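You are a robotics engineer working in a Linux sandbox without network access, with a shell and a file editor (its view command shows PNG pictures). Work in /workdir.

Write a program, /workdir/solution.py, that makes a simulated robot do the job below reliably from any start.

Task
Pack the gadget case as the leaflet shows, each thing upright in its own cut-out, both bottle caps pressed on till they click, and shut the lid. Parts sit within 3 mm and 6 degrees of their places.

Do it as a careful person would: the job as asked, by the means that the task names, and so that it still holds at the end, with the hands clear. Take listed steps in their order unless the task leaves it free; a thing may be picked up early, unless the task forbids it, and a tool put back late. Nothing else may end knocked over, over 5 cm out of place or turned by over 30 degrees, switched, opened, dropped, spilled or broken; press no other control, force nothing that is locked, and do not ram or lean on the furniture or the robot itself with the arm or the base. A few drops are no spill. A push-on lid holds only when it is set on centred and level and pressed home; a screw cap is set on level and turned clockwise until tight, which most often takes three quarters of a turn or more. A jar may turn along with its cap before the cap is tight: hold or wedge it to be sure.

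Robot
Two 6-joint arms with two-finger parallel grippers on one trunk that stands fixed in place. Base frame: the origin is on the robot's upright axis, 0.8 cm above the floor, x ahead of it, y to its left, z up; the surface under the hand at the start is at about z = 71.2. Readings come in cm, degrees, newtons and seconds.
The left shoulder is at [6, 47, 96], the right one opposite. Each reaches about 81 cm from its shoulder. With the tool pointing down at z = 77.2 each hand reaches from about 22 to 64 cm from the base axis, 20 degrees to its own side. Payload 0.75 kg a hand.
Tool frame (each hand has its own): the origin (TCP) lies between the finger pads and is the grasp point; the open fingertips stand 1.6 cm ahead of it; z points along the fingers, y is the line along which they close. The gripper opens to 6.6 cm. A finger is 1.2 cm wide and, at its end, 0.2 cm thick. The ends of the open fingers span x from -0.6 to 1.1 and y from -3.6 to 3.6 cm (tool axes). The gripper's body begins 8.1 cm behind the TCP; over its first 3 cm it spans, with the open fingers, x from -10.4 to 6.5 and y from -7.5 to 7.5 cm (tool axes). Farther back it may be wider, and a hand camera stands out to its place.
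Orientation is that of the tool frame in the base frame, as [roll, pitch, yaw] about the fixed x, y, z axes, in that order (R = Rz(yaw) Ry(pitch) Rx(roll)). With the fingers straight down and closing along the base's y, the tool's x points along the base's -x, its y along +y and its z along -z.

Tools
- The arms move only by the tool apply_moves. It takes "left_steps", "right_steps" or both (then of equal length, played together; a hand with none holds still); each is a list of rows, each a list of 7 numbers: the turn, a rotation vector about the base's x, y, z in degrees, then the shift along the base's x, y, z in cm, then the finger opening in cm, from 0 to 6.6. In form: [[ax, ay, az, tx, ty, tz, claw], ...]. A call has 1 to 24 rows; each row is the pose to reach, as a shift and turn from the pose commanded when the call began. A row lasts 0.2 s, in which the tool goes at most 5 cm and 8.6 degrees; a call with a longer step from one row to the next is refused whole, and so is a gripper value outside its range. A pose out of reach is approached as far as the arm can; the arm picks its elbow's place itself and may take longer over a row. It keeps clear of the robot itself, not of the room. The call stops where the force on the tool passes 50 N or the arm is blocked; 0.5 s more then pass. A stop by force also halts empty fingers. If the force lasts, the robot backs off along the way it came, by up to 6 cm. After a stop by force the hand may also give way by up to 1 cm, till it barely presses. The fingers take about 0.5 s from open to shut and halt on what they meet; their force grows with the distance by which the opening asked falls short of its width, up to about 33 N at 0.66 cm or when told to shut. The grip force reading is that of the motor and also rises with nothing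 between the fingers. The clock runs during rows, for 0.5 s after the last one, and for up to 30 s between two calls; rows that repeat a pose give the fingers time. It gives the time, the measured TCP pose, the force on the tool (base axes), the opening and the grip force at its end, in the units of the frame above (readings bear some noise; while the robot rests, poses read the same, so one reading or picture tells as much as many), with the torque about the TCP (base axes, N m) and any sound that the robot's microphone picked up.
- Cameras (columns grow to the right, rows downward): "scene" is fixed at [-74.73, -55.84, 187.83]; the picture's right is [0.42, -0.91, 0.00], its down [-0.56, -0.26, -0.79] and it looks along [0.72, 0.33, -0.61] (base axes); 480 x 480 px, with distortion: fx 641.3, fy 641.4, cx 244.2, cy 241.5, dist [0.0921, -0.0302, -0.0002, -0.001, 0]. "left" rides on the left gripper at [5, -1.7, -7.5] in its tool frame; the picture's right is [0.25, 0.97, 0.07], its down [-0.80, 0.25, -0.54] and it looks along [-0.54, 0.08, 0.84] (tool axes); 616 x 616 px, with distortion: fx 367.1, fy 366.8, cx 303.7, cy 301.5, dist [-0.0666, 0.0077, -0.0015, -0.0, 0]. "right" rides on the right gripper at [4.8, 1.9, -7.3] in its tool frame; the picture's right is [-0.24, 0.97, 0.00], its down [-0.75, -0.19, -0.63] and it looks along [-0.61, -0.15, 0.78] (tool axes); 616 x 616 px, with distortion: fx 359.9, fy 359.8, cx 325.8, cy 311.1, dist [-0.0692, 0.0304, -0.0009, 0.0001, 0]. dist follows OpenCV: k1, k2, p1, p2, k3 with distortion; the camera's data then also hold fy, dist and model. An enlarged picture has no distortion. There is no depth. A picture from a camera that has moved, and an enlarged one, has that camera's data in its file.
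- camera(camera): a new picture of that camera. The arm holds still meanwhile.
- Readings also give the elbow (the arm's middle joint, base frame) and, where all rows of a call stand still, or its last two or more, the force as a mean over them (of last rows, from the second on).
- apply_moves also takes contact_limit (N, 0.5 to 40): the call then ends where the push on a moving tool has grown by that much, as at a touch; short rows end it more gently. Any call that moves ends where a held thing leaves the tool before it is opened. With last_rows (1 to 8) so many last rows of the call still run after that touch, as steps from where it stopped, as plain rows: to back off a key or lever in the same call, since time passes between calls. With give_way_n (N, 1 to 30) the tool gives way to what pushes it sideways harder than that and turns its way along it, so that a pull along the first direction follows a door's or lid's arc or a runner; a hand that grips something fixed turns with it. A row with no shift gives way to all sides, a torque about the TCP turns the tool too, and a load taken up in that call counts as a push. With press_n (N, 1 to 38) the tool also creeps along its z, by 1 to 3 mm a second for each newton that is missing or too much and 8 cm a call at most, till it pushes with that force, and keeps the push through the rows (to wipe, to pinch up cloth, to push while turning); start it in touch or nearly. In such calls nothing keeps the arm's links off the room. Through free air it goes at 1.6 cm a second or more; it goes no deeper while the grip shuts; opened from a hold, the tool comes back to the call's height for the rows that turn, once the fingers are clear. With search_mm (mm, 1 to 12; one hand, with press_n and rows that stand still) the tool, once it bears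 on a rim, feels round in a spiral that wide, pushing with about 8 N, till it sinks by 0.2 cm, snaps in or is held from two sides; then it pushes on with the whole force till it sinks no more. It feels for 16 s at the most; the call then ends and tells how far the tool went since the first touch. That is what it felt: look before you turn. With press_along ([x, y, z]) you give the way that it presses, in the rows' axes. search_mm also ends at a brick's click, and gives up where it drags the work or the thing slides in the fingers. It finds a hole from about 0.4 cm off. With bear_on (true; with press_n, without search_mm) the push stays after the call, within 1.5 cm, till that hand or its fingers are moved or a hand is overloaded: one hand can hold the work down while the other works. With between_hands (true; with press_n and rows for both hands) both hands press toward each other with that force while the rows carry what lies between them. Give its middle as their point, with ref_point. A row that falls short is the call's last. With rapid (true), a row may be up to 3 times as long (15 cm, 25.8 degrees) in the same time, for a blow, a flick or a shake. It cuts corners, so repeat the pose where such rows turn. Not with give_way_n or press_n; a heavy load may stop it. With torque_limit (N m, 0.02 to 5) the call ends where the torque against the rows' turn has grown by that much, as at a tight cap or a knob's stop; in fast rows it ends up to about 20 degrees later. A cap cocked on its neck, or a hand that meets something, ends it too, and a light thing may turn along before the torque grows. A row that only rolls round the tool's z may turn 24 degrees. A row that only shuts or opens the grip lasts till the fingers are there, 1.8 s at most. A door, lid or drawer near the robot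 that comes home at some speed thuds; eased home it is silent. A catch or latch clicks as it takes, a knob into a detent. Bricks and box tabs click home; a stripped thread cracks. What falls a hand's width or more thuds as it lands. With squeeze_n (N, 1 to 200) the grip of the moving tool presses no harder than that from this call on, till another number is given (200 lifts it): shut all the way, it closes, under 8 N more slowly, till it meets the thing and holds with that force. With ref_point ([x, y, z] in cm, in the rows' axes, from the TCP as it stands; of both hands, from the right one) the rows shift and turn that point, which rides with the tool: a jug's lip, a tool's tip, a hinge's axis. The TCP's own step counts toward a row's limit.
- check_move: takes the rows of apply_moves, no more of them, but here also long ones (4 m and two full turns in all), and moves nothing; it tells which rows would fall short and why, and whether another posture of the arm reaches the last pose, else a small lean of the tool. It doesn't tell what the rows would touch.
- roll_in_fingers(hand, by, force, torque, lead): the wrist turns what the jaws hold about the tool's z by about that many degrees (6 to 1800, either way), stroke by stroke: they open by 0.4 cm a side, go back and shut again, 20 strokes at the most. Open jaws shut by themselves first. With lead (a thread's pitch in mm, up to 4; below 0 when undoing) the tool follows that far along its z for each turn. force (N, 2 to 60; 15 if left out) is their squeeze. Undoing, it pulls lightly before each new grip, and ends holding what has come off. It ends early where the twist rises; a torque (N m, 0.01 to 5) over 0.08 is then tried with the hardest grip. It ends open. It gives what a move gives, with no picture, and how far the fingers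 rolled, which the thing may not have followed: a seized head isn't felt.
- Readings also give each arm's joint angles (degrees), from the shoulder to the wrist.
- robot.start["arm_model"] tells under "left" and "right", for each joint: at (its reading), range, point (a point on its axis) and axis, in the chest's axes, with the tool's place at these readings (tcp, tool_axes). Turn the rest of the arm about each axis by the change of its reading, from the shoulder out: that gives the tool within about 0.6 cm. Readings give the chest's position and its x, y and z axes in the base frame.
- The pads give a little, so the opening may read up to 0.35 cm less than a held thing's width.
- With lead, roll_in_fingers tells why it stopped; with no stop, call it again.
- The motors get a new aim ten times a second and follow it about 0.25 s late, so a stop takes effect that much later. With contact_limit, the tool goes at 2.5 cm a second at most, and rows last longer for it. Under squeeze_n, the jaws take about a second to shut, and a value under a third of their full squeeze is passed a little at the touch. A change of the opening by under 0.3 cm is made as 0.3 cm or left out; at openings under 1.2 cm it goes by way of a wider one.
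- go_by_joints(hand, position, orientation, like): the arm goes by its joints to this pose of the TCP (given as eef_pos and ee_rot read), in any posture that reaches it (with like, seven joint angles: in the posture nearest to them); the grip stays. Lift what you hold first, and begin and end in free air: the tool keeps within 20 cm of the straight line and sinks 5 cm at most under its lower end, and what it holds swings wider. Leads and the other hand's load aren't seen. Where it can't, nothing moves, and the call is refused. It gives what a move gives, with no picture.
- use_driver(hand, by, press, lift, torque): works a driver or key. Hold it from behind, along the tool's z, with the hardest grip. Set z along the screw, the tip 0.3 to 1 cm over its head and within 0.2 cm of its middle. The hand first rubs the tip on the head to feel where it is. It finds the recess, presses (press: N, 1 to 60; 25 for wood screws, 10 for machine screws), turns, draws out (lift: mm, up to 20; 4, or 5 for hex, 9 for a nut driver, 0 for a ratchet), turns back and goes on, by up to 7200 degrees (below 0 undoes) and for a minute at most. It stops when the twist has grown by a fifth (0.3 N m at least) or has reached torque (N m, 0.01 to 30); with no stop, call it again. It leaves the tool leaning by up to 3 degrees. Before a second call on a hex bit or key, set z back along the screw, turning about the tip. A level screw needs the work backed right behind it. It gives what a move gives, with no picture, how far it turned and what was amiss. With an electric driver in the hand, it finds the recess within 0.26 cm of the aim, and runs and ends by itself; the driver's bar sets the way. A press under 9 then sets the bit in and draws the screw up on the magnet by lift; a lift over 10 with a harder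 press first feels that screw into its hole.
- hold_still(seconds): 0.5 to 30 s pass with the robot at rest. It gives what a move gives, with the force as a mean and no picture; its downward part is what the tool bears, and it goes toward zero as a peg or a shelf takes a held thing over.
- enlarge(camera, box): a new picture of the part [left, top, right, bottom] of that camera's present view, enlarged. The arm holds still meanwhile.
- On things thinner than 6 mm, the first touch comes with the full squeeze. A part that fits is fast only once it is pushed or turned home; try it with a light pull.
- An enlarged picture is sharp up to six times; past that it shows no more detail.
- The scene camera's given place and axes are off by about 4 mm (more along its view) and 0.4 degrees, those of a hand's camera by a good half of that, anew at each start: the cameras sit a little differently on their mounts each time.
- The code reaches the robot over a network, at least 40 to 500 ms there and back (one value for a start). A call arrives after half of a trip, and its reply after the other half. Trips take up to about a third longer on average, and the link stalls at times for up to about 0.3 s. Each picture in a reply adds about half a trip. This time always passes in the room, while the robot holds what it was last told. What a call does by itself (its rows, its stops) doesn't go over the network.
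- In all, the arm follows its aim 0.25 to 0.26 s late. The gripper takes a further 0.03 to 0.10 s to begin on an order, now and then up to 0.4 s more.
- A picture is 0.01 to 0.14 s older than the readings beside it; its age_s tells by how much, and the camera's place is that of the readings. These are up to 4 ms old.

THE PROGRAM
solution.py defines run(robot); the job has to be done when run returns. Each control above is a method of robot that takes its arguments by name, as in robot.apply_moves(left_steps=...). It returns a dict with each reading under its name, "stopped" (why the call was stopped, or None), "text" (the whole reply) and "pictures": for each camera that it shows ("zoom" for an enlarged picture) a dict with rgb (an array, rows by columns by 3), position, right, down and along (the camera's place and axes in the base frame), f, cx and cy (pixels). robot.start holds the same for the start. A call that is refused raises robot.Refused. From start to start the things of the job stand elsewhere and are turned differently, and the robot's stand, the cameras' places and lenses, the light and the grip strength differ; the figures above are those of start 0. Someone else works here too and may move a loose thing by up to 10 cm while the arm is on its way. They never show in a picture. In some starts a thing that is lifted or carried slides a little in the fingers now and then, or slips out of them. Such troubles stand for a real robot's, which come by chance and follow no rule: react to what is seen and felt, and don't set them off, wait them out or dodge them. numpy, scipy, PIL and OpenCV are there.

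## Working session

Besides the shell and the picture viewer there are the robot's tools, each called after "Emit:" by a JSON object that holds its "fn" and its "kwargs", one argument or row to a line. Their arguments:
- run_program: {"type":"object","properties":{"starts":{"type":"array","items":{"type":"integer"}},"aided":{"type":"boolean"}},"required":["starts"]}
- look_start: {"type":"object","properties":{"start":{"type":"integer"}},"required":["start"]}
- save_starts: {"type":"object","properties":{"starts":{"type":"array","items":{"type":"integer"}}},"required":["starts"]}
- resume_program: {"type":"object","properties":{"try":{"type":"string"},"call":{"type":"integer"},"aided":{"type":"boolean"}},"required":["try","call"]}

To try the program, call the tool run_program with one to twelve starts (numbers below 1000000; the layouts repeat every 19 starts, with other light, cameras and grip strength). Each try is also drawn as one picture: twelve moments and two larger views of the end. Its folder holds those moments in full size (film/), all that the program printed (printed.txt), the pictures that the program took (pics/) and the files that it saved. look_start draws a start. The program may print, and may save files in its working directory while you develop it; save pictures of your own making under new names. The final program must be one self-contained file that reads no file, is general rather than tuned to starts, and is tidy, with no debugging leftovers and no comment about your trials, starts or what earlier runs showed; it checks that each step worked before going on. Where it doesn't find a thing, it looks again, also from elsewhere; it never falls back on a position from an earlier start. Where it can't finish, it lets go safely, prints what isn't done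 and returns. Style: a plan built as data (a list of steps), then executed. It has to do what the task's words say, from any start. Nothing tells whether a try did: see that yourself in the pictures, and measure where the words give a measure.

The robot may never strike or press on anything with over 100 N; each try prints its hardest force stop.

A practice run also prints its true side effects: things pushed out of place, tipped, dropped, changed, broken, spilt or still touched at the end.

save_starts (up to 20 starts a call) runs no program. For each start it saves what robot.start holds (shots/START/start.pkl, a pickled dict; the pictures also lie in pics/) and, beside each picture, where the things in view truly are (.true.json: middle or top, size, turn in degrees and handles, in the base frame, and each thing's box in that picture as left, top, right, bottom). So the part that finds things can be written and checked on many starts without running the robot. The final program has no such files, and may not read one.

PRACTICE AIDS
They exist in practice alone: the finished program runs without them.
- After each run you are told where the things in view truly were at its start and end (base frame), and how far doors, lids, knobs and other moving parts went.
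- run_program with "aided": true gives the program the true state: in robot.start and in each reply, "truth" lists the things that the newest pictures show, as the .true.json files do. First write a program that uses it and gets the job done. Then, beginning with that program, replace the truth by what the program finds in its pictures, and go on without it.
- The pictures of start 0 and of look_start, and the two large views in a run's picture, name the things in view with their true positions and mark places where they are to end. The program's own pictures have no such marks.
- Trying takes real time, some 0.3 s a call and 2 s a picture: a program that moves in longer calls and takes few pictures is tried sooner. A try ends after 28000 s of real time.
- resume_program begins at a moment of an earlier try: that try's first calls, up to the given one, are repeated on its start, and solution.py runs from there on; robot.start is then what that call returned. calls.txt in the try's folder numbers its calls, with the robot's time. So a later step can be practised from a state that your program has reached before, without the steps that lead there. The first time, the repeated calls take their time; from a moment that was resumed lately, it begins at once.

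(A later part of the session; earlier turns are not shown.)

```bash
cd /workdir && cat src/c_vision.py src/d_arm.py
```

```text
# ---------------------------------------------------------------- seeing

# pose: the fit. information, pull: the picture's own cost round that pose, d'Id - 2 pull'd.
# match: how much of the outline in view lies on edges. seen: how much outline is in view.
Fit = namedtuple("Fit", "pose covariance information pull match seen")
OPPONENT = np.float32([[1 / 3, 1 / 3, 1 / 3], [0.6, -0.6, 0], [0.35, 0.35, -0.7]])


def lookup(image, pixels):
    grid = pixels.astype(np.float32).reshape(len(pixels), -1, 2)
    values = cv2.remap(image, grid, None, cv2.INTER_LINEAR, borderMode=cv2.BORDER_REPLICATE)
    return values.reshape(pixels.shape[:-1] + image.shape[2:])


class View:
    """A picture, freed of its distortion, with the camera's pose."""

    def __init__(self, picture, camera):
        self.camera = camera
        self.lens = np.array([[picture["f"], 0, picture["cx"]],
                              [0, picture.get("fy", picture["f"]), picture["cy"]], [0, 0, 1.]])
        height, width = picture["rgb"].shape[:2]
        grid = cv2.initUndistortRectifyMap(self.lens, np.array(picture.get("dist", [0.] * 5)),
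                                           None, self.lens, (width, height), cv2.CV_32FC1)
        self.rgb = cv2.remap(np.uint8(picture["rgb"]), *grid, cv2.INTER_CUBIC,
                             borderMode=cv2.BORDER_REPLICATE)
        self.tones = cv2.transform(np.float32(self.rgb), OPPONENT)
        self.open = np.pad(np.ones((height - 8, width - 8), np.float32), 4)
        self.maps = {}
        self.arm = self.q = None

    @property
    def eye(self):
        return self.camera[:3, 3]

    def project(self, frame, points):
        rays = moved(inv(self.camera) @ frame, points)
        return rays[..., :2] / np.maximum(rays[..., 2:], 0.3) * np.diag(self.lens)[:2] + self.lens[:2, 2]

    def cover(self, frame, solids, margin):
        """Leaves out the part of the picture that these solids fill."""
        for solid in solids:
            hull = cv2.convexHull(self.project(frame, solid.points).astype(np.int32))
            cv2.fillConvexPoly(self.open, hull, 0)
            cv2.polylines(self.open, [hull], True, 0, 2 * margin)

    def pixels_per_cm(self, frame, points):
        return self.lens[0, 0] / np.median(norm(moved(frame, points) - self.eye, axis=1))

    def normals(self, frame, edges):
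        """Where the edges lie in the picture, and their outward normals there."""
        pixels = self.project(frame, edges.points)
        ahead = self.project(frame, edges.points + 0.01 * edges.directions) - pixels
        ahead /= norm(ahead, axis=1, keepdims=True) + 1e-9
        return pixels, np.c_[-ahead[:, 1], ahead[:, 0]]

    def evidence(self, step):
        """Shrunk maps of how likely an edge is: 16 ways of getting lighter, 8 of changing."""
        if step not in self.maps:
            tones, free = (cv2.resize(image, None, fx=1 / step, fy=1 / step,
                                      interpolation=cv2.INTER_AREA)
                           for image in (self.tones, self.open))
            gx, gy = (cv2.Scharr(tones, -1, k, 1 - k, scale=1 / 32) for k in (1, 0))
            xx, xy, yy = ((a * b) @ np.ones(3, np.float32) for a, b in ((gx, gx), (gx, gy), (gy, gy)))
            total = np.sqrt(xx + yy)
            ridge = np.maximum(total - 0.9 * cv2.GaussianBlur(total, (0, 0), 1.2), 0) ** 2
            free = np.float32(free > 0.99)
            strength = free * ridge / (ridge + 1)
            maps = np.empty((24,) + free.shape, np.float32)
            for k in range(8):
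                c, s = math.cos(k * math.pi / 8), math.sin(k * math.pi / 8)
                aligned = (c * c * xx + 2 * c * s * xy + s * s * yy) / (xx + yy + 1e-3)
                edge = strength * np.clip(4 * aligned - 2.85, 0, 1)
                lighter = c * gx[..., 0] + s * gy[..., 0] > 0
                maps[k] = cv2.GaussianBlur(edge * lighter, (0, 0), 1.1)
                maps[k + 16] = cv2.GaussianBlur(edge, (0, 0), 1.1)
                maps[k + 8] = maps[k + 16] - maps[k]
            self.maps[step] = np.int8((np.minimum(170 * maps, 100) - 20) * free)
        return self.maps[step]

    def scores(self, frame, edges, poses, tolerance):
        """How well edges that were made for the frame suit each of many poses near it."""
        if len(edges.points) < 5:
            return np.zeros(len(poses))
        wanted = tolerance * self.pixels_per_cm(frame, edges.points) / 1.4
        step = min((1, 1.5, 2, 3, 4, 6, 8, 12), key=lambda s: abs(math.log(s / wanted)))
        maps = self.evidence(step)
        normal = self.normals(frame, edges)[1]
        way = np.round(np.arctan2(normal[:, 1], normal[:, 0]) * 8 / math.pi).astype(np.int32)
        layer = np.where(edges.side == 0, 16 + way % 8, (way + 8 * (edges.side < 0)) % 16)
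        shrink = np.array([[1, 0, 0.5], [0, 1, 0.5], [0, 0, step]])
        cameras = np.float32(shrink @ self.lens @ inv(self.camera)[:3] @ poses)
        points = np.float32(np.c_[edges.points, np.ones(len(layer))].T)
        u, v, w = (cameras[:, k] @ points for k in range(3))
        w = 1 / np.maximum(w, 0.1)
        height, width = maps.shape[1:]
        row, column = (np.int32(np.clip(a * w, 0, n - 1)) for a, n in ((v, height), (u, width)))
        values = maps.take((np.int32(layer) * height + row) * width + column)
        return values @ np.float32(edges.weight / edges.weight.sum() / 100)

    def sweep(self, body, turns, centre, reach, grid, count):
        """The best few poses of a body, out of these turns at every place round the centre."""
        tiles = math.ceil(reach / (16 * grid))
        side = 2 * reach / tiles
        cells = np.array(list(product(np.arange(grid - side, side, 2 * grid) / 2, repeat=2)))
        may_show, found = cv2.dilate(self.coloured(body), np.ones((7, 7))), []
        for corner in product((np.arange(tiles) + 0.5) * side - reach, repeat=2):
            middle = centre + np.r_[corner, 0]
            places = middle + np.pad(cells, ((0, 0), (0, 1)))
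            for turn in turns:
                frame = pose(*middle) @ turn
                middles = self.project(pose(*moved(turn, body.size * (0, 0, 0.5))), places)
                likely = places[lookup(may_show, middles) > 0.5]
                if len(likely):
                    poses = np.tile(turn, (len(likely), 1, 1))
                    poses[:, :3, 3] += likely
                    score = self.scores(frame, body.edges(frame, self.eye), poses, grid)
                    found.append((score.max(), poses[score.argmax()]))
        best = []
        for score, frame in sorted(found, key=lambda entry: -entry[0]):
            if score > 0.05 and all(norm((frame - other)[:3, 3]) > 4 * grid for other in best):
                best.append(frame)
        return best[:count]

    def coloured(self, body):
        """A mask of what may be the body by its hue, be it paler or deeper."""
        if body.colour is None:
            return self.open
        own, hues = (t[..., 1:] / (t[..., :1] + 15) for t in (OPPONENT @ body.colour, self.tones))
        depth = np.clip(hues @ own / (own @ own), 0.35, 1.7)
        return self.open * (norm(hues - depth[..., None] * own, axis=2) < 0.13)

    def hue_share(self, body, frame):
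        inside = np.zeros_like(self.open)
        outline = cv2.convexHull(np.int32(self.project(body.sized(frame), body.points)))
        cv2.fillConvexPoly(inside, outline, 1)
        return (inside * self.coloured(body)).sum() / ((inside * self.open).sum() + 1)

    def legible(self, thing, frame):
        """How clearly, from 0 to 1, the thing's mark shows where it would be at this pose."""
        mark, dots = thing.mark, 30
        print_ = cv2.putText(np.zeros((140, 460), np.uint8), mark.text, (20, 105),
                             cv2.FONT_HERSHEY_DUPLEX, 4, 255, 13)
        x, y, width, height = cv2.boundingRect(print_)
        stamp = cv2.resize(np.float32(print_[y:y + height, x:x + width]) * mark.ink,
                           (round(mark.width * dots), round(mark.height * dots)),
                           interpolation=cv2.INTER_AREA)
        stamp = cv2.GaussianBlur(np.pad(stamp, 5), (0, 0), 1)
        x, y = np.meshgrid(*((n / 2 + 3.5 - np.arange(n + 8)) / dots for n in stamp.shape), indexing="ij")
        pixels = self.project(thing.sized(frame), np.dstack([x + mark.x, y, 0 * x + thing.size[2]]))
        if lookup(self.open, pixels).mean() < 0.7 or moved(inv(frame), self.eye)[2] < thing.size[2]:
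            return 0.
        patch, stamp = (image - cv2.GaussianBlur(image, (0, 0), 3)
                        for image in (lookup(self.tones, pixels)[..., 0], stamp))
        return max(0., cv2.matchTemplate(patch, stamp, cv2.TM_CCOEFF_NORMED).max()) ** 2

    def hunt(self, body, frame, covariance, others):
        """A rough pose: the best of random ones, drawn ever closer together."""
        random = np.random.default_rng(0)
        root = np.linalg.cholesky(covariance + 1e-12 * np.eye(6))
        edges = body.edges(frame, self.eye, others)
        if len(edges.points) < 5:
            return frame
        draws = random.normal(size=(3000, 6)) * 1.2
        shifts = [moved(t, edges.points) - edges.points for t in twist(draws[:20] @ root.T)]
        tolerance = min(0.6, 0.5 * np.std(shifts) + 0.05)
        for _ in range(3 + int(tolerance / 0.09)):
            poses = frame @ twist(draws @ root.T)
            score = self.scores(frame, edges, poses, tolerance) - 0.003 * (draws ** 2).sum(1)
            best = draws[np.argsort(-score)[:40]]
            jitter = random.multivariate_normal(np.zeros(6), 0.5 * np.cov(best.T), 500)
            draws = np.r_[best, best[random.integers(0, 20, 500)] + jitter]
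            tolerance = max(0.75 * tolerance, min(tolerance, 0.12))
        return frame @ twist(root @ best[0])

    def offsets(self, pixels, normal, side, grain, reach):
        """The way along each normal to the likeliest edge, and how clear that edge is."""
        steps = np.arange(-reach - 1.5, reach + 1.6, 0.5)
        across = pixels[:, None] + grain * steps[:, None] * normal[:, None]
        lengthwise = grain * np.c_[normal[:, 1], -normal[:, 0]][:, None]
        tones = cv2.GaussianBlur(self.tones, (0, 0), 0.65 * grain)
        profiles = [lookup(tones, across + k * lengthwise) for k in (-2.4, -1.2, 0, 1.2, 2.4)]
        slope = 2 * np.gradient(np.mean(profiles, 0), axis=1)
        change, askew = norm(slope, axis=2), norm(profiles[0] - profiles[-1], axis=2) / 2
        peak = ((change > np.roll(change, 1, 1)) & (change >= np.roll(change, -1, 1))
                & (abs(steps) <= reach) & (slope[..., 0] * side[:, None] >= 0))
        appeal = peak * change ** 0.7 * np.exp(-1.4 * (steps / reach) ** 2)
        best = appeal.argmax(1).clip(1, len(steps) - 2)
        a, b, c = (change[np.arange(len(best)), best + k] for k in (-1, 0, 1))
        between = np.clip(0.25 * (a - c) / np.minimum(a - 2 * b + c, -1e-6), -0.25, 0.25)
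        clear = peak.any(1) * b ** 3 / (b ** 3 + 16 + askew[np.arange(len(best)), best] ** 3)
        return grain * (steps[best] + between), clear

    def fit(self, body, guess, covariance, others=()):
        """The pose near the guess at which the body's outline lies on the picture's edges."""
        frame = self.hunt(body, guess, covariance, others)
        prior = inv(covariance + 1e-12 * np.eye(6))
        for reach in (4, 2.5):
            edges = body.edges(frame, self.eye, others)
            if len(edges.points):
                shown = lookup(self.open, self.project(frame, edges.points)) > 0.99
                edges = Edges(*(column[shown] for column in edges))
            seen = edges.weight.sum() * body.spacing
            if seen < 1.5:
                return Fit(guess, covariance, np.zeros((6, 6)), np.zeros(6), 0., 0.)
            grain = max(1., 0.045 * self.pixels_per_cm(frame, edges.points))
            for _ in range(3):
                pixels, normal = self.normals(frame, edges)
                offset, clear = self.offsets(pixels, normal, edges.side, grain, reach)
                rate = np.array([((self.project(frame @ nudge, edges.points) - pixels) * normal).sum(1)
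                                 for nudge in twist(1e-4 * np.eye(6))]) / 1e-4
                trust = edges.weight * clear / (1 + (2 * offset / (grain * reach)) ** 2) ** 2
                trust /= (0.7 * grain) ** 2 * (1 + trust.sum() / 60)
                information, pull = rate * trust @ rate.T, rate * trust @ offset
                change = np.linalg.solve(information + prior, pull - prior @ untwist(inv(guess) @ frame))
                frame = frame @ twist(change)
        hits = clear * np.exp(-0.5 * ((offset - change @ rate) / grain) ** 2)
        return Fit(frame, inv(information + prior), information, pull - information @ change,
                   np.average(hits, weights=edges.weight), seen)
# ---------------------------------------------------------------- the arms

UPPER_ARM, ELBOW_BEND, FOREARM, HAND = 30.585, 11.227, 30., 19.974
JOINT_RANGE = np.array([(-170, -100, 21, -170, 5, -172), (170, 68.5, 170, 170, 122, 172)])
FINGERS_DOWN = pose(pitch=180)
WIDE_OPEN = 6.6
# How far readings are apt to be off. Joints: offsets, give per N m, play (degrees);
# then twists of the shoulder's stand and of the camera's mount.
ERROR_SIZES = np.r_[0.6, 1, 1, 2, 2, 2, 0, 0.2, 0.3, 1.5, 1.5, 2, 0, 0, 0, 0.4, 0.4, 0.4,
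                    0.4, 0.4, 0.4, 0.005, 0.005, 0, 0.08, 0.08, 0.08, 0.004, 0.004, 0.004]


class Linkage:
    """An arm's geometry, both as it is read and as it truly stands."""

    def __init__(self, side, mount):
        self.side, self.mount = side, mount
        self.shoulder = pose(6, 47 * side, 96)
        self.errors = np.zeros(len(ERROR_SIZES))

    def frames(self, q):
        """The frames at the six joints, then the tool's."""
        waist = self.shoulder @ pose(yaw=-self.side * q[0])
        upper = waist @ pose(pitch=q[1] + ELBOW_BEND)
        elbow = upper @ pose(z=UPPER_ARM, pitch=q[2] - ELBOW_BEND)
        roll = elbow @ pose(z=FOREARM, yaw=-self.side * q[3])
        wrist = roll @ pose(pitch=q[4])
        hand = wrist @ pose(yaw=-self.side * q[5])
        return np.array([waist, upper, elbow, roll, wrist, hand, hand @ pose(z=HAND)])

    def screws(self, frames):
        """The twist of a turn by one radian, a column for each joint."""
        axes = frames[range(6), :3, [2, 1, 1, 2, 1, 2]]
        axes[[0, 3, 5]] *= -self.side
        return np.c_[np.cross(frames[:6, :3, 3], axes), axes].T

    def gravity(self, q):
        """The torque of the arm's weight on each joint, in N m."""
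        frames = self.frames(q)
        at = frames[:, :3, 3]
        centres = np.array([(at[1] + 2 * at[2]) / 3, (at[2] + at[3]) / 2,
                            moved(frames[6], np.array([-1.5, 0, -11]))])
        masses = (np.arange(6) <= np.c_[[1, 2, 5]]) * np.c_[[0.8, 0.75, 0.85]]
        screws = self.screws(frames)
        rise = screws[2] + centres[:, 1:2] * screws[3] - centres[:, :1] * screws[4]
        return -0.0981 * (masses * rise).sum(0)

    def angles(self, tool):
        """The joint angles for a pose of the tool (or for many), stretched out if it is too far."""
        x, y, z = np.moveaxis((tool - self.shoulder)[..., :3, 3] - HAND * tool[..., :3, 2], -1, 0)
        span = np.clip(np.sqrt(x * x + y * y + z * z), 5, UPPER_ARM + FOREARM - 1e-3)
        waist, dip = np.arctan2(y, x), np.arctan2(np.hypot(x, y), z)
        up, down = (np.arccos((a * a + span * span - b * b) / (2 * a * span))
                    for a, b in ((UPPER_ARM, FOREARM), (FOREARM, UPPER_ARM)))
        (cw, sw), (cd, sd) = ((np.cos(a), np.sin(a)) for a in (waist, dip + down))
        x, y, z = np.moveaxis(tool[..., :3, :3], (-2, -1), (0, 1))
        x, y = cw * x + sw * y, cw * y - sw * x
        x, z = cd * x - sd * z, sd * x + cd * z
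        q = [-self.side * waist, dip - up, up + down, -self.side * np.arctan2(y[2], x[2]),
             np.arccos(np.clip(z[2], -1, 1)), -self.side * np.arctan2(z[1], -z[0])]
        return np.degrees(np.stack(q, -1)) + (0, -ELBOW_BEND, ELBOW_BEND, 0, 0, 0)

    def bending(self, q):
        """How the joints' errors add to their readings."""
        torque = self.gravity(q)
        return np.c_[np.eye(6), np.diag(torque), np.diag(np.tanh(torque * (1, 1, 1, 20, 20, 100)))]

    def stand(self):
        return self.shoulder @ twist(self.errors[18:24]) @ inv(self.shoulder)

    def true_frames(self, q):
        return self.stand() @ self.frames(q + self.bending(q) @ self.errors[:18])

    def camera(self, q):
        return self.true_frames(q)[6] @ self.mount @ twist(self.errors[24:])

    def camera_rates(self, q):
        """The camera's twist for each of the errors."""
        return np.c_[self.screws(self.true_frames(q)) @ np.radians(self.bending(q)),
                     adjoint(self.shoulder), adjoint(self.camera(q))]

    def solve_roughly(self, tools):
        return self.angles(inv(self.stand()) @ tools) - self.errors[:6]

    def solve(self, tool):
        """The readings at which the tool truly has this pose."""
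        q = self.solve_roughly(tool)
        return q - self.bending(q)[:, 6:] @ self.errors[6:18]


def leeway(q):
    """The least angle by which a joint stays within its range."""
    return np.minimum(q - JOINT_RANGE[0], JOINT_RANGE[1] - q).min(-1)


def eased(count):
    """Shares of a way that starts and ends gently."""
    share = np.arange(1, count + 1) / count
    return share * share * (3 - 2 * share)


class Arm(Linkage):
    """Drives an arm, making up for the sag and the friction of its joints."""

    GIVE = np.array([0.3, 0.154, 0.16, 0.9, 0.7, 0])
    FRICTION = np.array([0.27, 0.2, 0.4, 0.12, 0.03, 0.28])
    LOAD_FRICTION = np.array([0, 0.068, 0, 0, 0, 0])

    def __init__(self, robot, name):
        super().__init__(1 if name == "left" else -1, None)
        self.robot, self.name = robot, name
        self.claw, self.push, self.heard_click = WIDE_OPEN, 0., False
        self.load = self.hold = self.aim = None
        self.read(robot.start)
        picture = robot.start["pictures"][name]
        camera = pose(*picture["position"])
        axes = np.c_[picture["right"], picture["down"], picture["along"]]
        camera[:3, :3] = Rotation.from_matrix(axes).as_matrix()
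        self.mount = inv(self.reading) @ camera

    @property
    def pose(self):
        return self.true_frames(self.q)[6]

    def read(self, reply):
        self.reading = pose(*reply[self.name + "_eef_pos"], *reply[self.name + "_ee_rot"][::-1])
        self.q = self.angles(self.reading)
        self.opening = reply[self.name + "_grip_width"]

    def take_aim(self, rise):
        """Gives the motors a known aim a little above the tool, for rows count from their aim."""
        aim = raised(self.reading, rise)
        self.aim, self.push = np.clip(self.angles(aim), *JOINT_RANGE), 0.
        aim = self.frames(self.aim)[6]
        self.read(self.robot.go_by_joints(
            hand=self.name, position=aim[:3, 3].tolist(), like=np.insert(self.aim, 2, 0).tolist(),
            orientation=Rotation.from_matrix(aim[:3, :3]).as_euler("xyz", degrees=True).tolist()))

    def send(self, aims, **options):
        """Plays one row for each aim of the joints."""
        before, rows = self.frames(self.aim)[6], []
        for aim in aims:
            tool = self.frames(aim)[6]
            turn = np.degrees(untwist(tool @ inv(before))[3:])
            rows.append(np.r_[turn, (tool - before)[:3, 3], self.claw].round(5).tolist())
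        reply = self.robot.apply_moves(**{self.name + "_steps": rows}, **options)
        self.read(reply)
        self.aim = aims[-1]
        self.heard_click |= any(sound in str(reply.get("heard")) for sound in ("click", "snap"))
        if self.load and (self.opening < 0.25 or "left the tool" in str(reply["stopped"])):
            lost, self.load = self.load, None
            lost.put(None)
            self.take_aim(1.5)
            raise Trouble(f"the {lost.name} slipped out of the fingers")
        if reply["stopped"] or "out of reach" in reply["text"]:
            self.take_aim(1.5)
            raise Trouble(f"the {self.name} arm stopped: {reply['stopped'] or 'out of reach'}")

    def torques(self, q, push):
        """What the joints bear while the fingertips push down with so many newtons."""
        frames, force = self.frames(q), np.array([0, 0, push])
        wrench = np.r_[force, np.cross(moved(frames[6], Fingers.TIP), force)]
        return self.gravity(q) + wrench @ self.screws(frames) / 100

    def follow(self, path, push=0.):
        """Goes through these readings and ends with this push."""
        lead, aims = self.aim - self.q + self.GIVE * self.torques(self.q, self.push), []
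        pushes = np.linspace(self.push, push, len(path) + 1)[1:]
        if push < self.push:
            pushes = np.maximum(push, self.push - 7 * np.arange(1, len(path) + 1))
        for last, q, self.push in zip((self.q, *path), path, pushes):
            torque = self.torques(q, self.push)
            band = self.FRICTION + self.LOAD_FRICTION * abs(torque)
            lead = np.clip(lead + 12 * (q - last), -band, band)
            aims.append(q - self.GIVE * torque + lead)
        for part in np.array_split(aims + aims[-1:], 1 + len(aims) // 24):
            self.send(part)

    def swing(self, goal):
        """Turns the joints evenly to these readings."""
        start = self.q
        tools = [self.frames(q)[6] for q in np.linspace(start, goal, 11)]
        steps = np.array([untwist(inv(a) @ b) for a, b in zip(tools, tools[1:])])
        rows = 15 * max(norm(steps[:, :3], axis=1).max() / 3.3, norm(steps[:, 3:], axis=1).max() / 0.115)
        legs = 1 + int(rows / 20)
        for end in np.linspace(start, goal, legs + 1)[1:]:
            self.follow(self.q + np.outer(eased(3 + int(rows / legs)), end - self.q))

    def glide(self, *goals, speed=8., push=0.):
        """Takes the tool straight to one pose after the other, at so many cm a second."""
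        tools = []
        for start, goal in zip((self.pose, *goals), goals):
            way = untwist(inv(start) @ goal)
            rows = 3 + int(max(5 * norm(way[:3]) / speed, 16 * norm(way[3:])))
            tools.extend(start @ twist(np.outer(eased(rows), way)))
        self.trace(tools, push)

    def trace(self, tools, push=0.):
        path = np.array([self.solve(tool) for tool in tools])
        if leeway(path[-1]) < -1:
            raise Trouble(f"the {self.name} arm does not reach")
        self.follow(path, push)

    def grip(self, opening, squeeze=200):
        self.claw = float(np.clip(opening, 0, WIDE_OPEN))
        self.send([self.aim] * 4, squeeze_n=squeeze)

    def look(self):
        """A new view, without the part that the fingers fill."""
        view = View(self.robot.camera(camera=self.name)["pictures"][self.name], self.camera(self.q))
        view.cover(view.camera @ inv(self.mount), Fingers(self.opening).solids, 5)
        view.arm, view.q = self, self.q
        return view

    def balls(self, opening):
        """Centres and radii of balls that fill the hand, in the tool's frame."""
        balls = [(*self.mount[:3, 3], 1.8), (-8, 0, -12.7, 3.6), (-5, 0, -13.5, 3.1),
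                 (0, 0, -12.5, 3.8), (0, 0, -16, 3.8), (0, 0, -20, 4.5)]
        balls += [(x, y, -9.6, 1.8) for x in (-1.2, 0.8) for y in np.linspace(-6.4, 6.4, 9)]
        for solid in Fingers(opening).solids:
            sections = solid.points.reshape(-1, 4, 3)[:, [0, 1, 3, 2]]
            sections = np.concatenate([sections, (sections + np.roll(sections, 1, 1))[:, ::2] / 2], 1)
            for a, b in zip(sections, sections[1:]):
                count = 12 if len(sections) == 2 else 3
                balls += [(*point, 0) for point in np.linspace(a, b, count).reshape(-1, 3)]
        return np.array(balls)

    def bulk(self):
        """The balls of the hand as it is now, with those of its load."""
        balls = self.balls(self.opening)
        return np.r_[balls, skin(self.load, self.load.local)] if self.load else balls

    def lowest(self, tool):
        balls = self.bulk()
        return (moved(tool, balls[:, :3])[:, 2] - balls[:, 3]).min()


class Calibration:
    """The arms' errors, the things' scale and the bed's height that suit all sightings best.

    An anchor is a place (x, y, yaw) where a body stood still while it was sighted."""

    def __init__(self, arms):
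        self.arms = arms
        self.sizes = np.r_[0.03, 1.5, ERROR_SIZES, ERROR_SIZES]
        self.expected = np.r_[0.96, 72, 0 * ERROR_SIZES, 0 * ERROR_SIZES]
        self.values = self.expected.copy()
        self.sightings = []
        Body.scale = self.values[0]

    @property
    def bed(self):
        return self.values[1]

    def new_anchor(self, frame):
        place = np.r_[frame[:2, 3], heading(frame)]
        self.sizes = np.r_[self.sizes, 5, 5, 20]
        self.expected, self.values = np.r_[self.expected, place], np.r_[self.values, place]
        return len(self.values) - 3

    def anchored(self, anchor, height=0.):
        x, y, yaw = self.values[anchor:anchor + 3]
        return pose(x, y, self.bed + height, yaw)

    def share(self, arm):
        first = 2 + self.arms.index(arm) * len(ERROR_SIZES)
        return slice(first, first + len(ERROR_SIZES))

    def add(self, view, body, fit, anchor, height=0.):
        """Takes in the fit of a level body that stands so high over the bed."""
        arm, q = view.arm, view.q
        ray = (inv(fit.pose) @ view.camera)[:3, 3]
        error = 0.08 / body.size.max()
        jitter = (spread(fit.pose, 0.03, 0.1, arm.true_frames(q)[5])
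                  + spread(fit.pose, 0.02, math.degrees(error)))
        jitter[:3, :3] += error ** 2 * np.outer(ray, ray)
        soften = inv(np.eye(6) + fit.information @ jitter)
        self.sightings.append((arm, q, inv(view.camera) @ fit.pose, Body.scale, anchor, height,
                               soften @ fit.information, soften @ fit.pull))

    def improve(self):
        normal = np.eye(len(self.values))
        slope = (self.expected - self.values) / np.maximum(self.sizes, 1e-9)
        for arm, q, sighted, scale, anchor, height, information, pull in self.sightings:
            place = self.anchored(anchor, height)
            foreseen = inv(arm.camera(q)) @ place
            foreseen[:3, 3] *= scale / Body.scale
            miss = untwist(inv(sighted) @ foreseen)
            rates = np.zeros((6, len(self.values)))
            rates[:3, 0] = inv(foreseen)[:3, 3] / Body.scale
            rates[2, 1], rates[5, anchor + 2] = 1, math.radians(1)
            rates[:2, anchor:anchor + 2] = place[:2, :2].T
            rates[:, self.share(arm)] = -adjoint(inv(place)) @ arm.camera_rates(q)
            rates *= self.sizes
            trust = (1 + miss @ information @ miss / 20) ** -0.5
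            normal += trust * rates.T @ information @ rates
            slope += trust * rates.T @ (pull - information @ miss)
        self.values = self.values + self.sizes * np.linalg.solve(normal, slope)
        Body.scale = self.values[0]
        for arm in self.arms:
            arm.errors = self.values[self.share(arm)]
```

```bash
cd /workdir && cat src/e_space.py src/f_scene.py
```

```text
# ---------------------------------------------------------------- keeping clear

TRAY_FLOOR = 0.27
TALLEST = 7.5
ROOM = 1.6


def skin(body, frame):
    """Balls of no size on a body's outline, for clearance tests."""
    rings = [along(ring(body.size, body.size[0] * body.is_round, z), 0.8)[0]
             for z in np.linspace(0, body.solids[0].points[:, 2].max(), 3)]
    return np.pad(moved(body.sized(frame), np.concatenate(rings)), ((0, 0), (0, 1)))


class Obstacles:
    """The bodies where they are now, over a level floor."""

    def __init__(self, bodies, floor):
        self.floor = floor
        pieces = [(body.pose, body.scale, solid) for body in bodies for solid in body.solids]
        corners = [moved(frame, scale * solid.points) for frame, scale, solid in pieces]
        self.low, self.high = (np.reshape([f(c, 0) for c in corners], (-1, 3)) for f in (np.min, np.max))
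        self.facets = np.reshape([frame[:3, :3] @ FACETS for frame, _, _ in pieces], (-1,) + FACETS.shape)
        self.support = np.reshape([(c @ f).max(0) for c, f in zip(corners, self.facets)],
                                  (-1, FACETS.shape[1]))

    def clearance(self, frames, balls):
        """The gap, up to ROOM, round a forearm and the balls that ride on its tool."""
        centres = np.r_[moved(frames[6], balls[:, :3]), np.linspace(*frames[2:4, :3, 3], 7)]
        radii = np.r_[balls[:, 3], [4.] * 7]
        reach = (radii + ROOM)[:, None, None]
        i, j = np.nonzero(((centres[:, None] + reach > self.low)
                           & (centres[:, None] - reach < self.high)).all(2))
        gaps = ((centres[i, None] @ self.facets[j])[:, 0] - self.support[j]).max(1) - radii[i]
        return min(gaps.min(initial=ROOM), (centres[:, 2] - radii).min() - self.floor)


def route(arm, goal, obstacles, balls):
    """Joint readings to pass on a clear way to the goal: the shortest of some random detours."""
    lever = np.array([1, 0.9, 0.6, 0.3, 0.3, 0.2])

    def clearance(q):
        frames = arm.true_frames(q)
        return min(obstacles.clearance(frames, balls), frames[6, 0, 3] - 17)

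    ends = [(q, clearance(q)) for q in (arm.q, goal)]

    def is_clear(way):
        points = np.concatenate([np.linspace(a, b, 2 + int(norm((b - a) * lever) / 1.5))
                                 for a, b in zip(way, way[1:])])
        return all(clearance(q) > min(ROOM, *(gap + 0.1 * norm((q - end) * lever)
                                              for end, gap in ends)) - 0.4
                   for q in random.permutation(points))

    random = np.random.default_rng(0)
    ways = [np.array([arm.q, goal])]
    for size in np.linspace(2, 22, 400):
        shares = np.sort(random.uniform(-0.15, 1.15, random.integers(1, 3))).clip(0, 1)
        detour = random.normal((0, -1, 0.5, 0, 0, 0), (0.3, 0.6, 0.7, 0.3, 0.7, 1.5), (len(shares), 6))
        stops = arm.q + np.outer(shares, goal - arm.q) + size * detour
        ways.append(np.array([arm.q, *stops.clip(JOINT_RANGE[0] + 3, JOINT_RANGE[1] - 3), goal]))
    for way in sorted(ways, key=lambda w: norm(np.diff(w, axis=0) * lever, axis=1).sum() + 4 * len(w)):
        if is_clear(way):
            return way[1:]
    raise Trouble(f"the {arm.name} arm has no clear way")
# ---------------------------------------------------------------- knowing where things are

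SURE = 0.42


class Scene:
    """What is known of the things on the bed, and the looking that keeps it true."""

    def __init__(self, robot):
        self.arms = [Arm(robot, "left"), Arm(robot, "right")]
        self.calibration = Calibration(self.arms)
        self.things = make_things()
        self.case, self.lid = make_case(self.things), Lid()
        self.insert = self.things["insert"] = make_insert(self.things)
        self.insert.belongs(self.case, (-4.2, 0, 3.58), 1.4)
        self.things["gold cap"].belongs(self.things["cologne"], (0, 0, 5.28), 1.22)
        self.things["blue cap"].belongs(self.things["mist bottle"], (0, 0, 4.97), 1.23)
        self.case_anchor = None
        self.trays, self.fences = [], []

    @property
    def bed(self):
        return self.calibration.bed

    def bodies(self, *left_out):
        return [body for body in (self.case, self.lid, *self.things.values())
                if body.local is not None and body not in left_out]

    def home(self, arm):
        return arm.angles(pose(26, 42 * arm.side, 104) @ FINGERS_DOWN)

    def travel(self, arm, goal):
        """Takes an arm to these readings over the tops of the things, the other one out of its way."""
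        other = self.arms[arm is self.arms[0]]
        if abs(other.q - self.home(other)).max() > 5 and abs(goal - self.home(arm)).max() > 5:
            self.travel(other, self.home(other))
        balls, lowest = arm.bulk(), arm.lowest(arm.pose)
        if lowest < self.bed + TALLEST + 0.5:
            arm.glide(raised(arm.pose, self.bed + TALLEST + ROOM - lowest))
        for q in route(arm, goal, Obstacles(self.bodies(arm.load) + self.fences, self.bed + TALLEST), balls):
            arm.swing(q)

    def view_from(self, arm, target, turn=0., slope=20., distance=30., flipped=False):
        """A view of the target from as near the wanted side as the arm can get.

        The sight is turned from the arm's own direction and slopes away from straight down."""
        reach = (target - arm.shoulder[:3, 3])[:2]
        yaw = math.degrees(math.atan2(reach[1], reach[0])) + turn * arm.side
        sight = arm.mount[:3, :3] @ (0, -0.29, 0.957)
        hand = FINGERS_DOWN @ pose(yaw=180 * flipped, pitch=math.degrees(math.asin(-sight[0])))
        obstacles = Obstacles(self.bodies(arm.load) + self.fences, self.bed + TALLEST + 1)
        balls = arm.bulk() + (0, 0, 0, 1.5)
        changes = product(range(-60, 61, 15), range(-20, 41, 5), range(-8, 13, 4))
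        for more_yaw, more_slope, farther in sorted(changes, key=lambda c: norm(np.divide(c, (15, 5, 3)))):
            tool = (pose(*target, yaw + more_yaw, -slope - more_slope) @ hand
                    @ pose(*-arm.mount[:3, 3] - (distance + farther) * sight))
            q = arm.solve(tool)
            if leeway(q) > 3 and tool[0, 3] > 20 and obstacles.clearance(arm.true_frames(q), balls) > 1:
                self.travel(arm, q)
                return arm.look()
        raise Trouble(f"the {arm.name} arm finds nowhere to look from")

    def measure_mount(self, arm):
        """Finds where the camera sits on the hand from the fingertips before a light ground."""
        found = []
        for opening, x, y in ((3, 35, 30), (4.5, 35, 26), (3, 45, 28), (3, 28, 25), (3, 45, 40), (6, 30, 0)):
            arm.grip(opening)
            self.travel(arm, arm.angles(pose(x, y * arm.side, 102, pitch=12) @ FINGERS_DOWN))
            view = arm.look()
            view.camera, view.open[4:-4, 4:-4] = arm.mount, 1
            fit = view.fit(Fingers(arm.opening), np.eye(4), spread(np.eye(4), 0.3, 0.03, arm.mount))
            if fit.match > 0.75:
                if any(norm((fit.pose - other)[:3, 3]) < 0.1 for other in found):
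                    arm.mount = inv(fit.pose) @ arm.mount
                    arm.grip(WIDE_OPEN)
                    return
                found.append(fit.pose)
        raise Trouble(f"the {arm.name} camera does not show its fingers")

    def note_case(self, view, fit):
        """Takes in a sighting of the case, and brings the view in line with what was learnt."""
        self.case_anchor = self.case_anchor or self.calibration.new_anchor(fit.pose)
        self.calibration.add(view, self.case, fit, self.case_anchor)
        for _ in range(3):
            self.calibration.improve()
        self.case.put(self.calibration.anchored(self.case_anchor))
        view.camera = view.arm.camera(view.q)

    def search_case(self, view, centre, reach, doubt):
        turns = [pose(z=z, yaw=yaw) for yaw in range(-60, 61, 5) for z in (-doubt, 0, doubt)]
        fits = [view.fit(self.case, guess, spread(guess, 0.5 * doubt + 0.3, (doubt, doubt, 3)))
                for guess in view.sweep(self.case, turns, centre, reach, 0.8, 4)]
        return max((fit for fit in fits if fit.match > 0.5 and fit.seen > 40),
                   key=lambda fit: fit.match, default=None)

    def lid_angle(self, views, angles):
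        frames = [self.lid.opened(self.case, angle) for angle in angles]
        for view in views:
            view.camera = view.arm.camera(view.q)
        score = [sum(view.scores(frame, self.lid.edges(frame, view.eye), frame[None], 0.3)[0]
                     for view in views) for frame in frames]
        self.lid.angle = angles[np.argmax(score)]
        self.lid.put(frames[np.argmax(score)], self.case)

    def calibrate(self, arm):
        """Shows the case to the arm's camera from several sides."""
        self.measure_mount(arm)
        views = []
        for turn, slope, distance, flipped in ((35, 28, 42, False), (50, 35, 24, False),
                                               (0, 30, 26, False), (-30, 25, 28, False),
                                               (45, 12, 28, True), (40, 45, 38, False)):
            known = self.case.local is not None
            centre = self.case.pose[:3, 3] if known else np.array([46, 0, self.bed])
            view = self.view_from(arm, centre - (2, 0, 0), turn, slope, distance if known else 44, flipped)
            fit = None
            if known:
                doubt = 1 if views else 3
                fit = view.fit(self.case, self.case.pose,
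                               spread(self.case.pose, 0.3 * doubt, doubt, arm.true_frames(arm.q)[5]))
            if not (fit and fit.match > 0.5):
                fit = self.search_case(view, centre, 20, 2.5)
                self.case_anchor = None if fit else self.case_anchor
            if fit:
                self.note_case(view, fit)
                views.append(view)
                self.lid_angle(views, np.arange(85, 135.))
        if len(views) < 4:
            raise Trouble(f"the {arm.name} camera does not find the case")

    def near(self, frame, body):
        """The bodies that may hide one at this place."""
        return [other for other in self.bodies(body)
                if norm((other.pose - frame)[:2, 3]) < 6 + 0.6 * (body.size.max() + other.size.max())]

    def note_thing(self, thing, view, fit, parent=None):
        """Takes in a sighting of a thing, and turns it the way round that its mark has shown."""
        frame = fit.pose
        if thing.mark:
            thing.votes += [view.legible(thing, frame @ pose(yaw=yaw)) for yaw in thing.alike]
            best = np.argmax(thing.votes - 0.02 * np.sign(thing.alike))
            thing.votes, frame = np.roll(thing.votes, -best), frame @ pose(yaw=thing.alike[best])
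        thing.put(frame, parent)

    def has_room(self, thing, frame):
        """Whether a thing that stands on a tray there is clear of the other bodies."""
        return all((abs(moved(inv(other.pose), frame[:3, 3]))[:2] > other.size[:2] / 2).any()
                   for other in self.bodies(self.lid, thing))

    def merit(self, thing, fits):
        """How well outline, hue and mark suit the thing in some views."""
        match = sum(fit.seen * fit.match * min(1, 0.6 + view.hue_share(thing, fit.pose)) for view, fit in fits)
        marks = [view.legible(thing, fit.pose @ pose(yaw=yaw))
                 for view, fit in fits for yaw in thing.alike if thing.mark and lean(fit.pose) < 30]
        return (match / (sum(fit.seen for _, fit in fits) + 0.3 * thing.size.sum())
                - max(0, 0.2 - max(marks, default=1)))

    def candidates(self, thing, views, centre, reach):
        """Places round the centre where the views agree that the thing stands: (merit, thing, fits)."""
        step = 360 if thing.is_round else 90 / math.ceil(thing.size[0] / 2 + 4)
        turns = [pose(yaw=yaw) for yaw in np.arange(0, 360 / len(thing.alike), step)]
        grid, found = (0.6 if thing is self.insert else 0.35), []
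        for view in views:
            for guess in view.sweep(thing, turns, centre, reach, grid, 3):
                if not self.has_room(thing, guess) or any(
                        merit > 0.6 and norm((fits[0][1].pose - guess)[:3, 3]) < 1 for merit, _, fits in found):
                    continue
                first = view.fit(thing, guess, spread(guess, (grid, grid, 0.05), (0.3, 0.3, 5)))
                if first.match < 0.42:
                    continue
                doubt, others = spread(first.pose, (0.15, 0.15, 0.05), (0.3, 0.3, 1)), self.near(guess, thing)
                fits = [(other, other.fit(thing, first.pose, doubt, others)) for other in views]
                fits = sorted((f for f in fits if f[1].seen), key=lambda f: f[1].match * f[1].seen)
                if fits:
                    found.append((self.merit(thing, fits), thing, fits))
        return found

    def adopt(self, candidates):
        """Notes where the missing things stand, the clearest first."""
        for merit, thing, fits in sorted(candidates, key=lambda entry: -entry[0]):
            if merit > 0.45 and thing.local is None and self.has_room(thing, fits[-1][1].pose):
                turn = pose()
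                for view, fit in fits:
                    self.note_thing(thing, view, fit._replace(pose=fit.pose @ turn))
                    turn = inv(fit.pose) @ thing.pose

    def survey(self):
        """Calibrates the arms, then finds the things on the trays either side of the case."""
        sides = []
        for arm in self.arms:
            self.calibrate(arm)
            centre = moved(self.case.pose, np.array([-2, 31. * arm.side, TRAY_FLOOR]))
            sides.append(([self.view_from(arm, centre, turn, slope, 37)
                           for turn, slope in ((65, 28), (0, 12), (-65, 25))], centre))
        for view in sides[0][0]:
            view.camera = view.arm.camera(view.q)
        for group in ([self.insert], self.things.values()):
            self.adopt([found for thing in group if thing.local is None for views, centre in sides
                        for found in self.candidates(thing, views, np.r_[centre[:2], self.bed + TRAY_FLOOR], 24)])
        for arm in self.arms:
            feet = [moved(thing.sized(thing.pose), thing.points) for thing in self.bodies(self.case, self.lid)
                    if (inv(self.case.pose) @ thing.pose)[1, 3] * arm.side > 0]
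            if feet:
                self.trays.append(np.concatenate(feet))

    def sight(self, body, view, guess, shift, turn):
        """The fit of a body that is likely at the guess, else within so many cm and degrees of it."""
        sway = spread(guess, 0.06, 0.2, view.arm.true_frames(view.q)[5])
        close, wide = (view.fit(body, guess, sway + share ** 2 * spread(guess, shift, turn), self.near(guess, body))
                       for share in (0.15, 1))
        return wide if wide.match > close.match + 0.03 else close

    def check_case(self, view):
        """Brings the case's place up to date, from more views if this one does not show it there."""
        guess = pose(*self.case.pose[:2, 3], self.bed, heading(self.case.pose))
        fit = self.sight(self.case, view, guess, (0.4, 0.4, 0.1), (0, 0, 1.5))
        if fit.match > SURE and fit.seen > 15:
            self.case.put(fit.pose)
            return
        for turn, slope in ((35, 25), (0, 20), (70, 30)):
            view = self.view_from(view.arm, guess[:3, 3], turn, slope, 40)
            fit = self.search_case(view, guess[:3, 3], 14, 0.5)
            if fit:
                self.case.put(fit.pose)
                raise Trouble("the case had to be found again")
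        raise Trouble("the case is not to be seen")

    def check_thing(self, thing, view, tilt=0.2):
        """Brings a thing's place up to date."""
        fit = self.sight(thing, view, thing.pose, (0.5, 0.5, 0.15 + 0.05 * tilt), (tilt, tilt, 4))
        if self.merit(thing, [(view, fit)]) < SURE:
            thing.put(None)
            raise Trouble(f"the {thing.name} is not where it was")
        self.note_thing(thing, view, fit, thing.parent)

    def check_load(self, view):
        """Finds how the held thing sits in the fingers."""
        arm, thing = view.arm, view.arm.load
        guess, pads = arm.pose @ arm.hold, arm.pose @ pose(*Fingers.PAD)
        fit = view.fit(thing, guess, spread(guess, (0.25, 0.08, 0.25), (1.5, 3, 2), pads))
        if fit.match < SURE:
            raise Trouble(f"the {thing.name} is not seen in the fingers")
        self.note_thing(thing, view, fit, arm)

    def search(self, thing):
        """Looks for a thing round where it was last."""
        centre = np.r_[thing.last_place[:2, 3], self.bed + TRAY_FLOOR]
        arm = self.arms[int(centre[1] < 0)]
        views = [self.view_from(arm, centre, turn, slope, 32) for turn, slope in ((55, 28), (0, 12), (-55, 25))]
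        self.adopt(self.candidates(thing, views, centre, 14))
        if thing.local is None:
            raise Trouble(f"the {thing.name} is not to be found")
```

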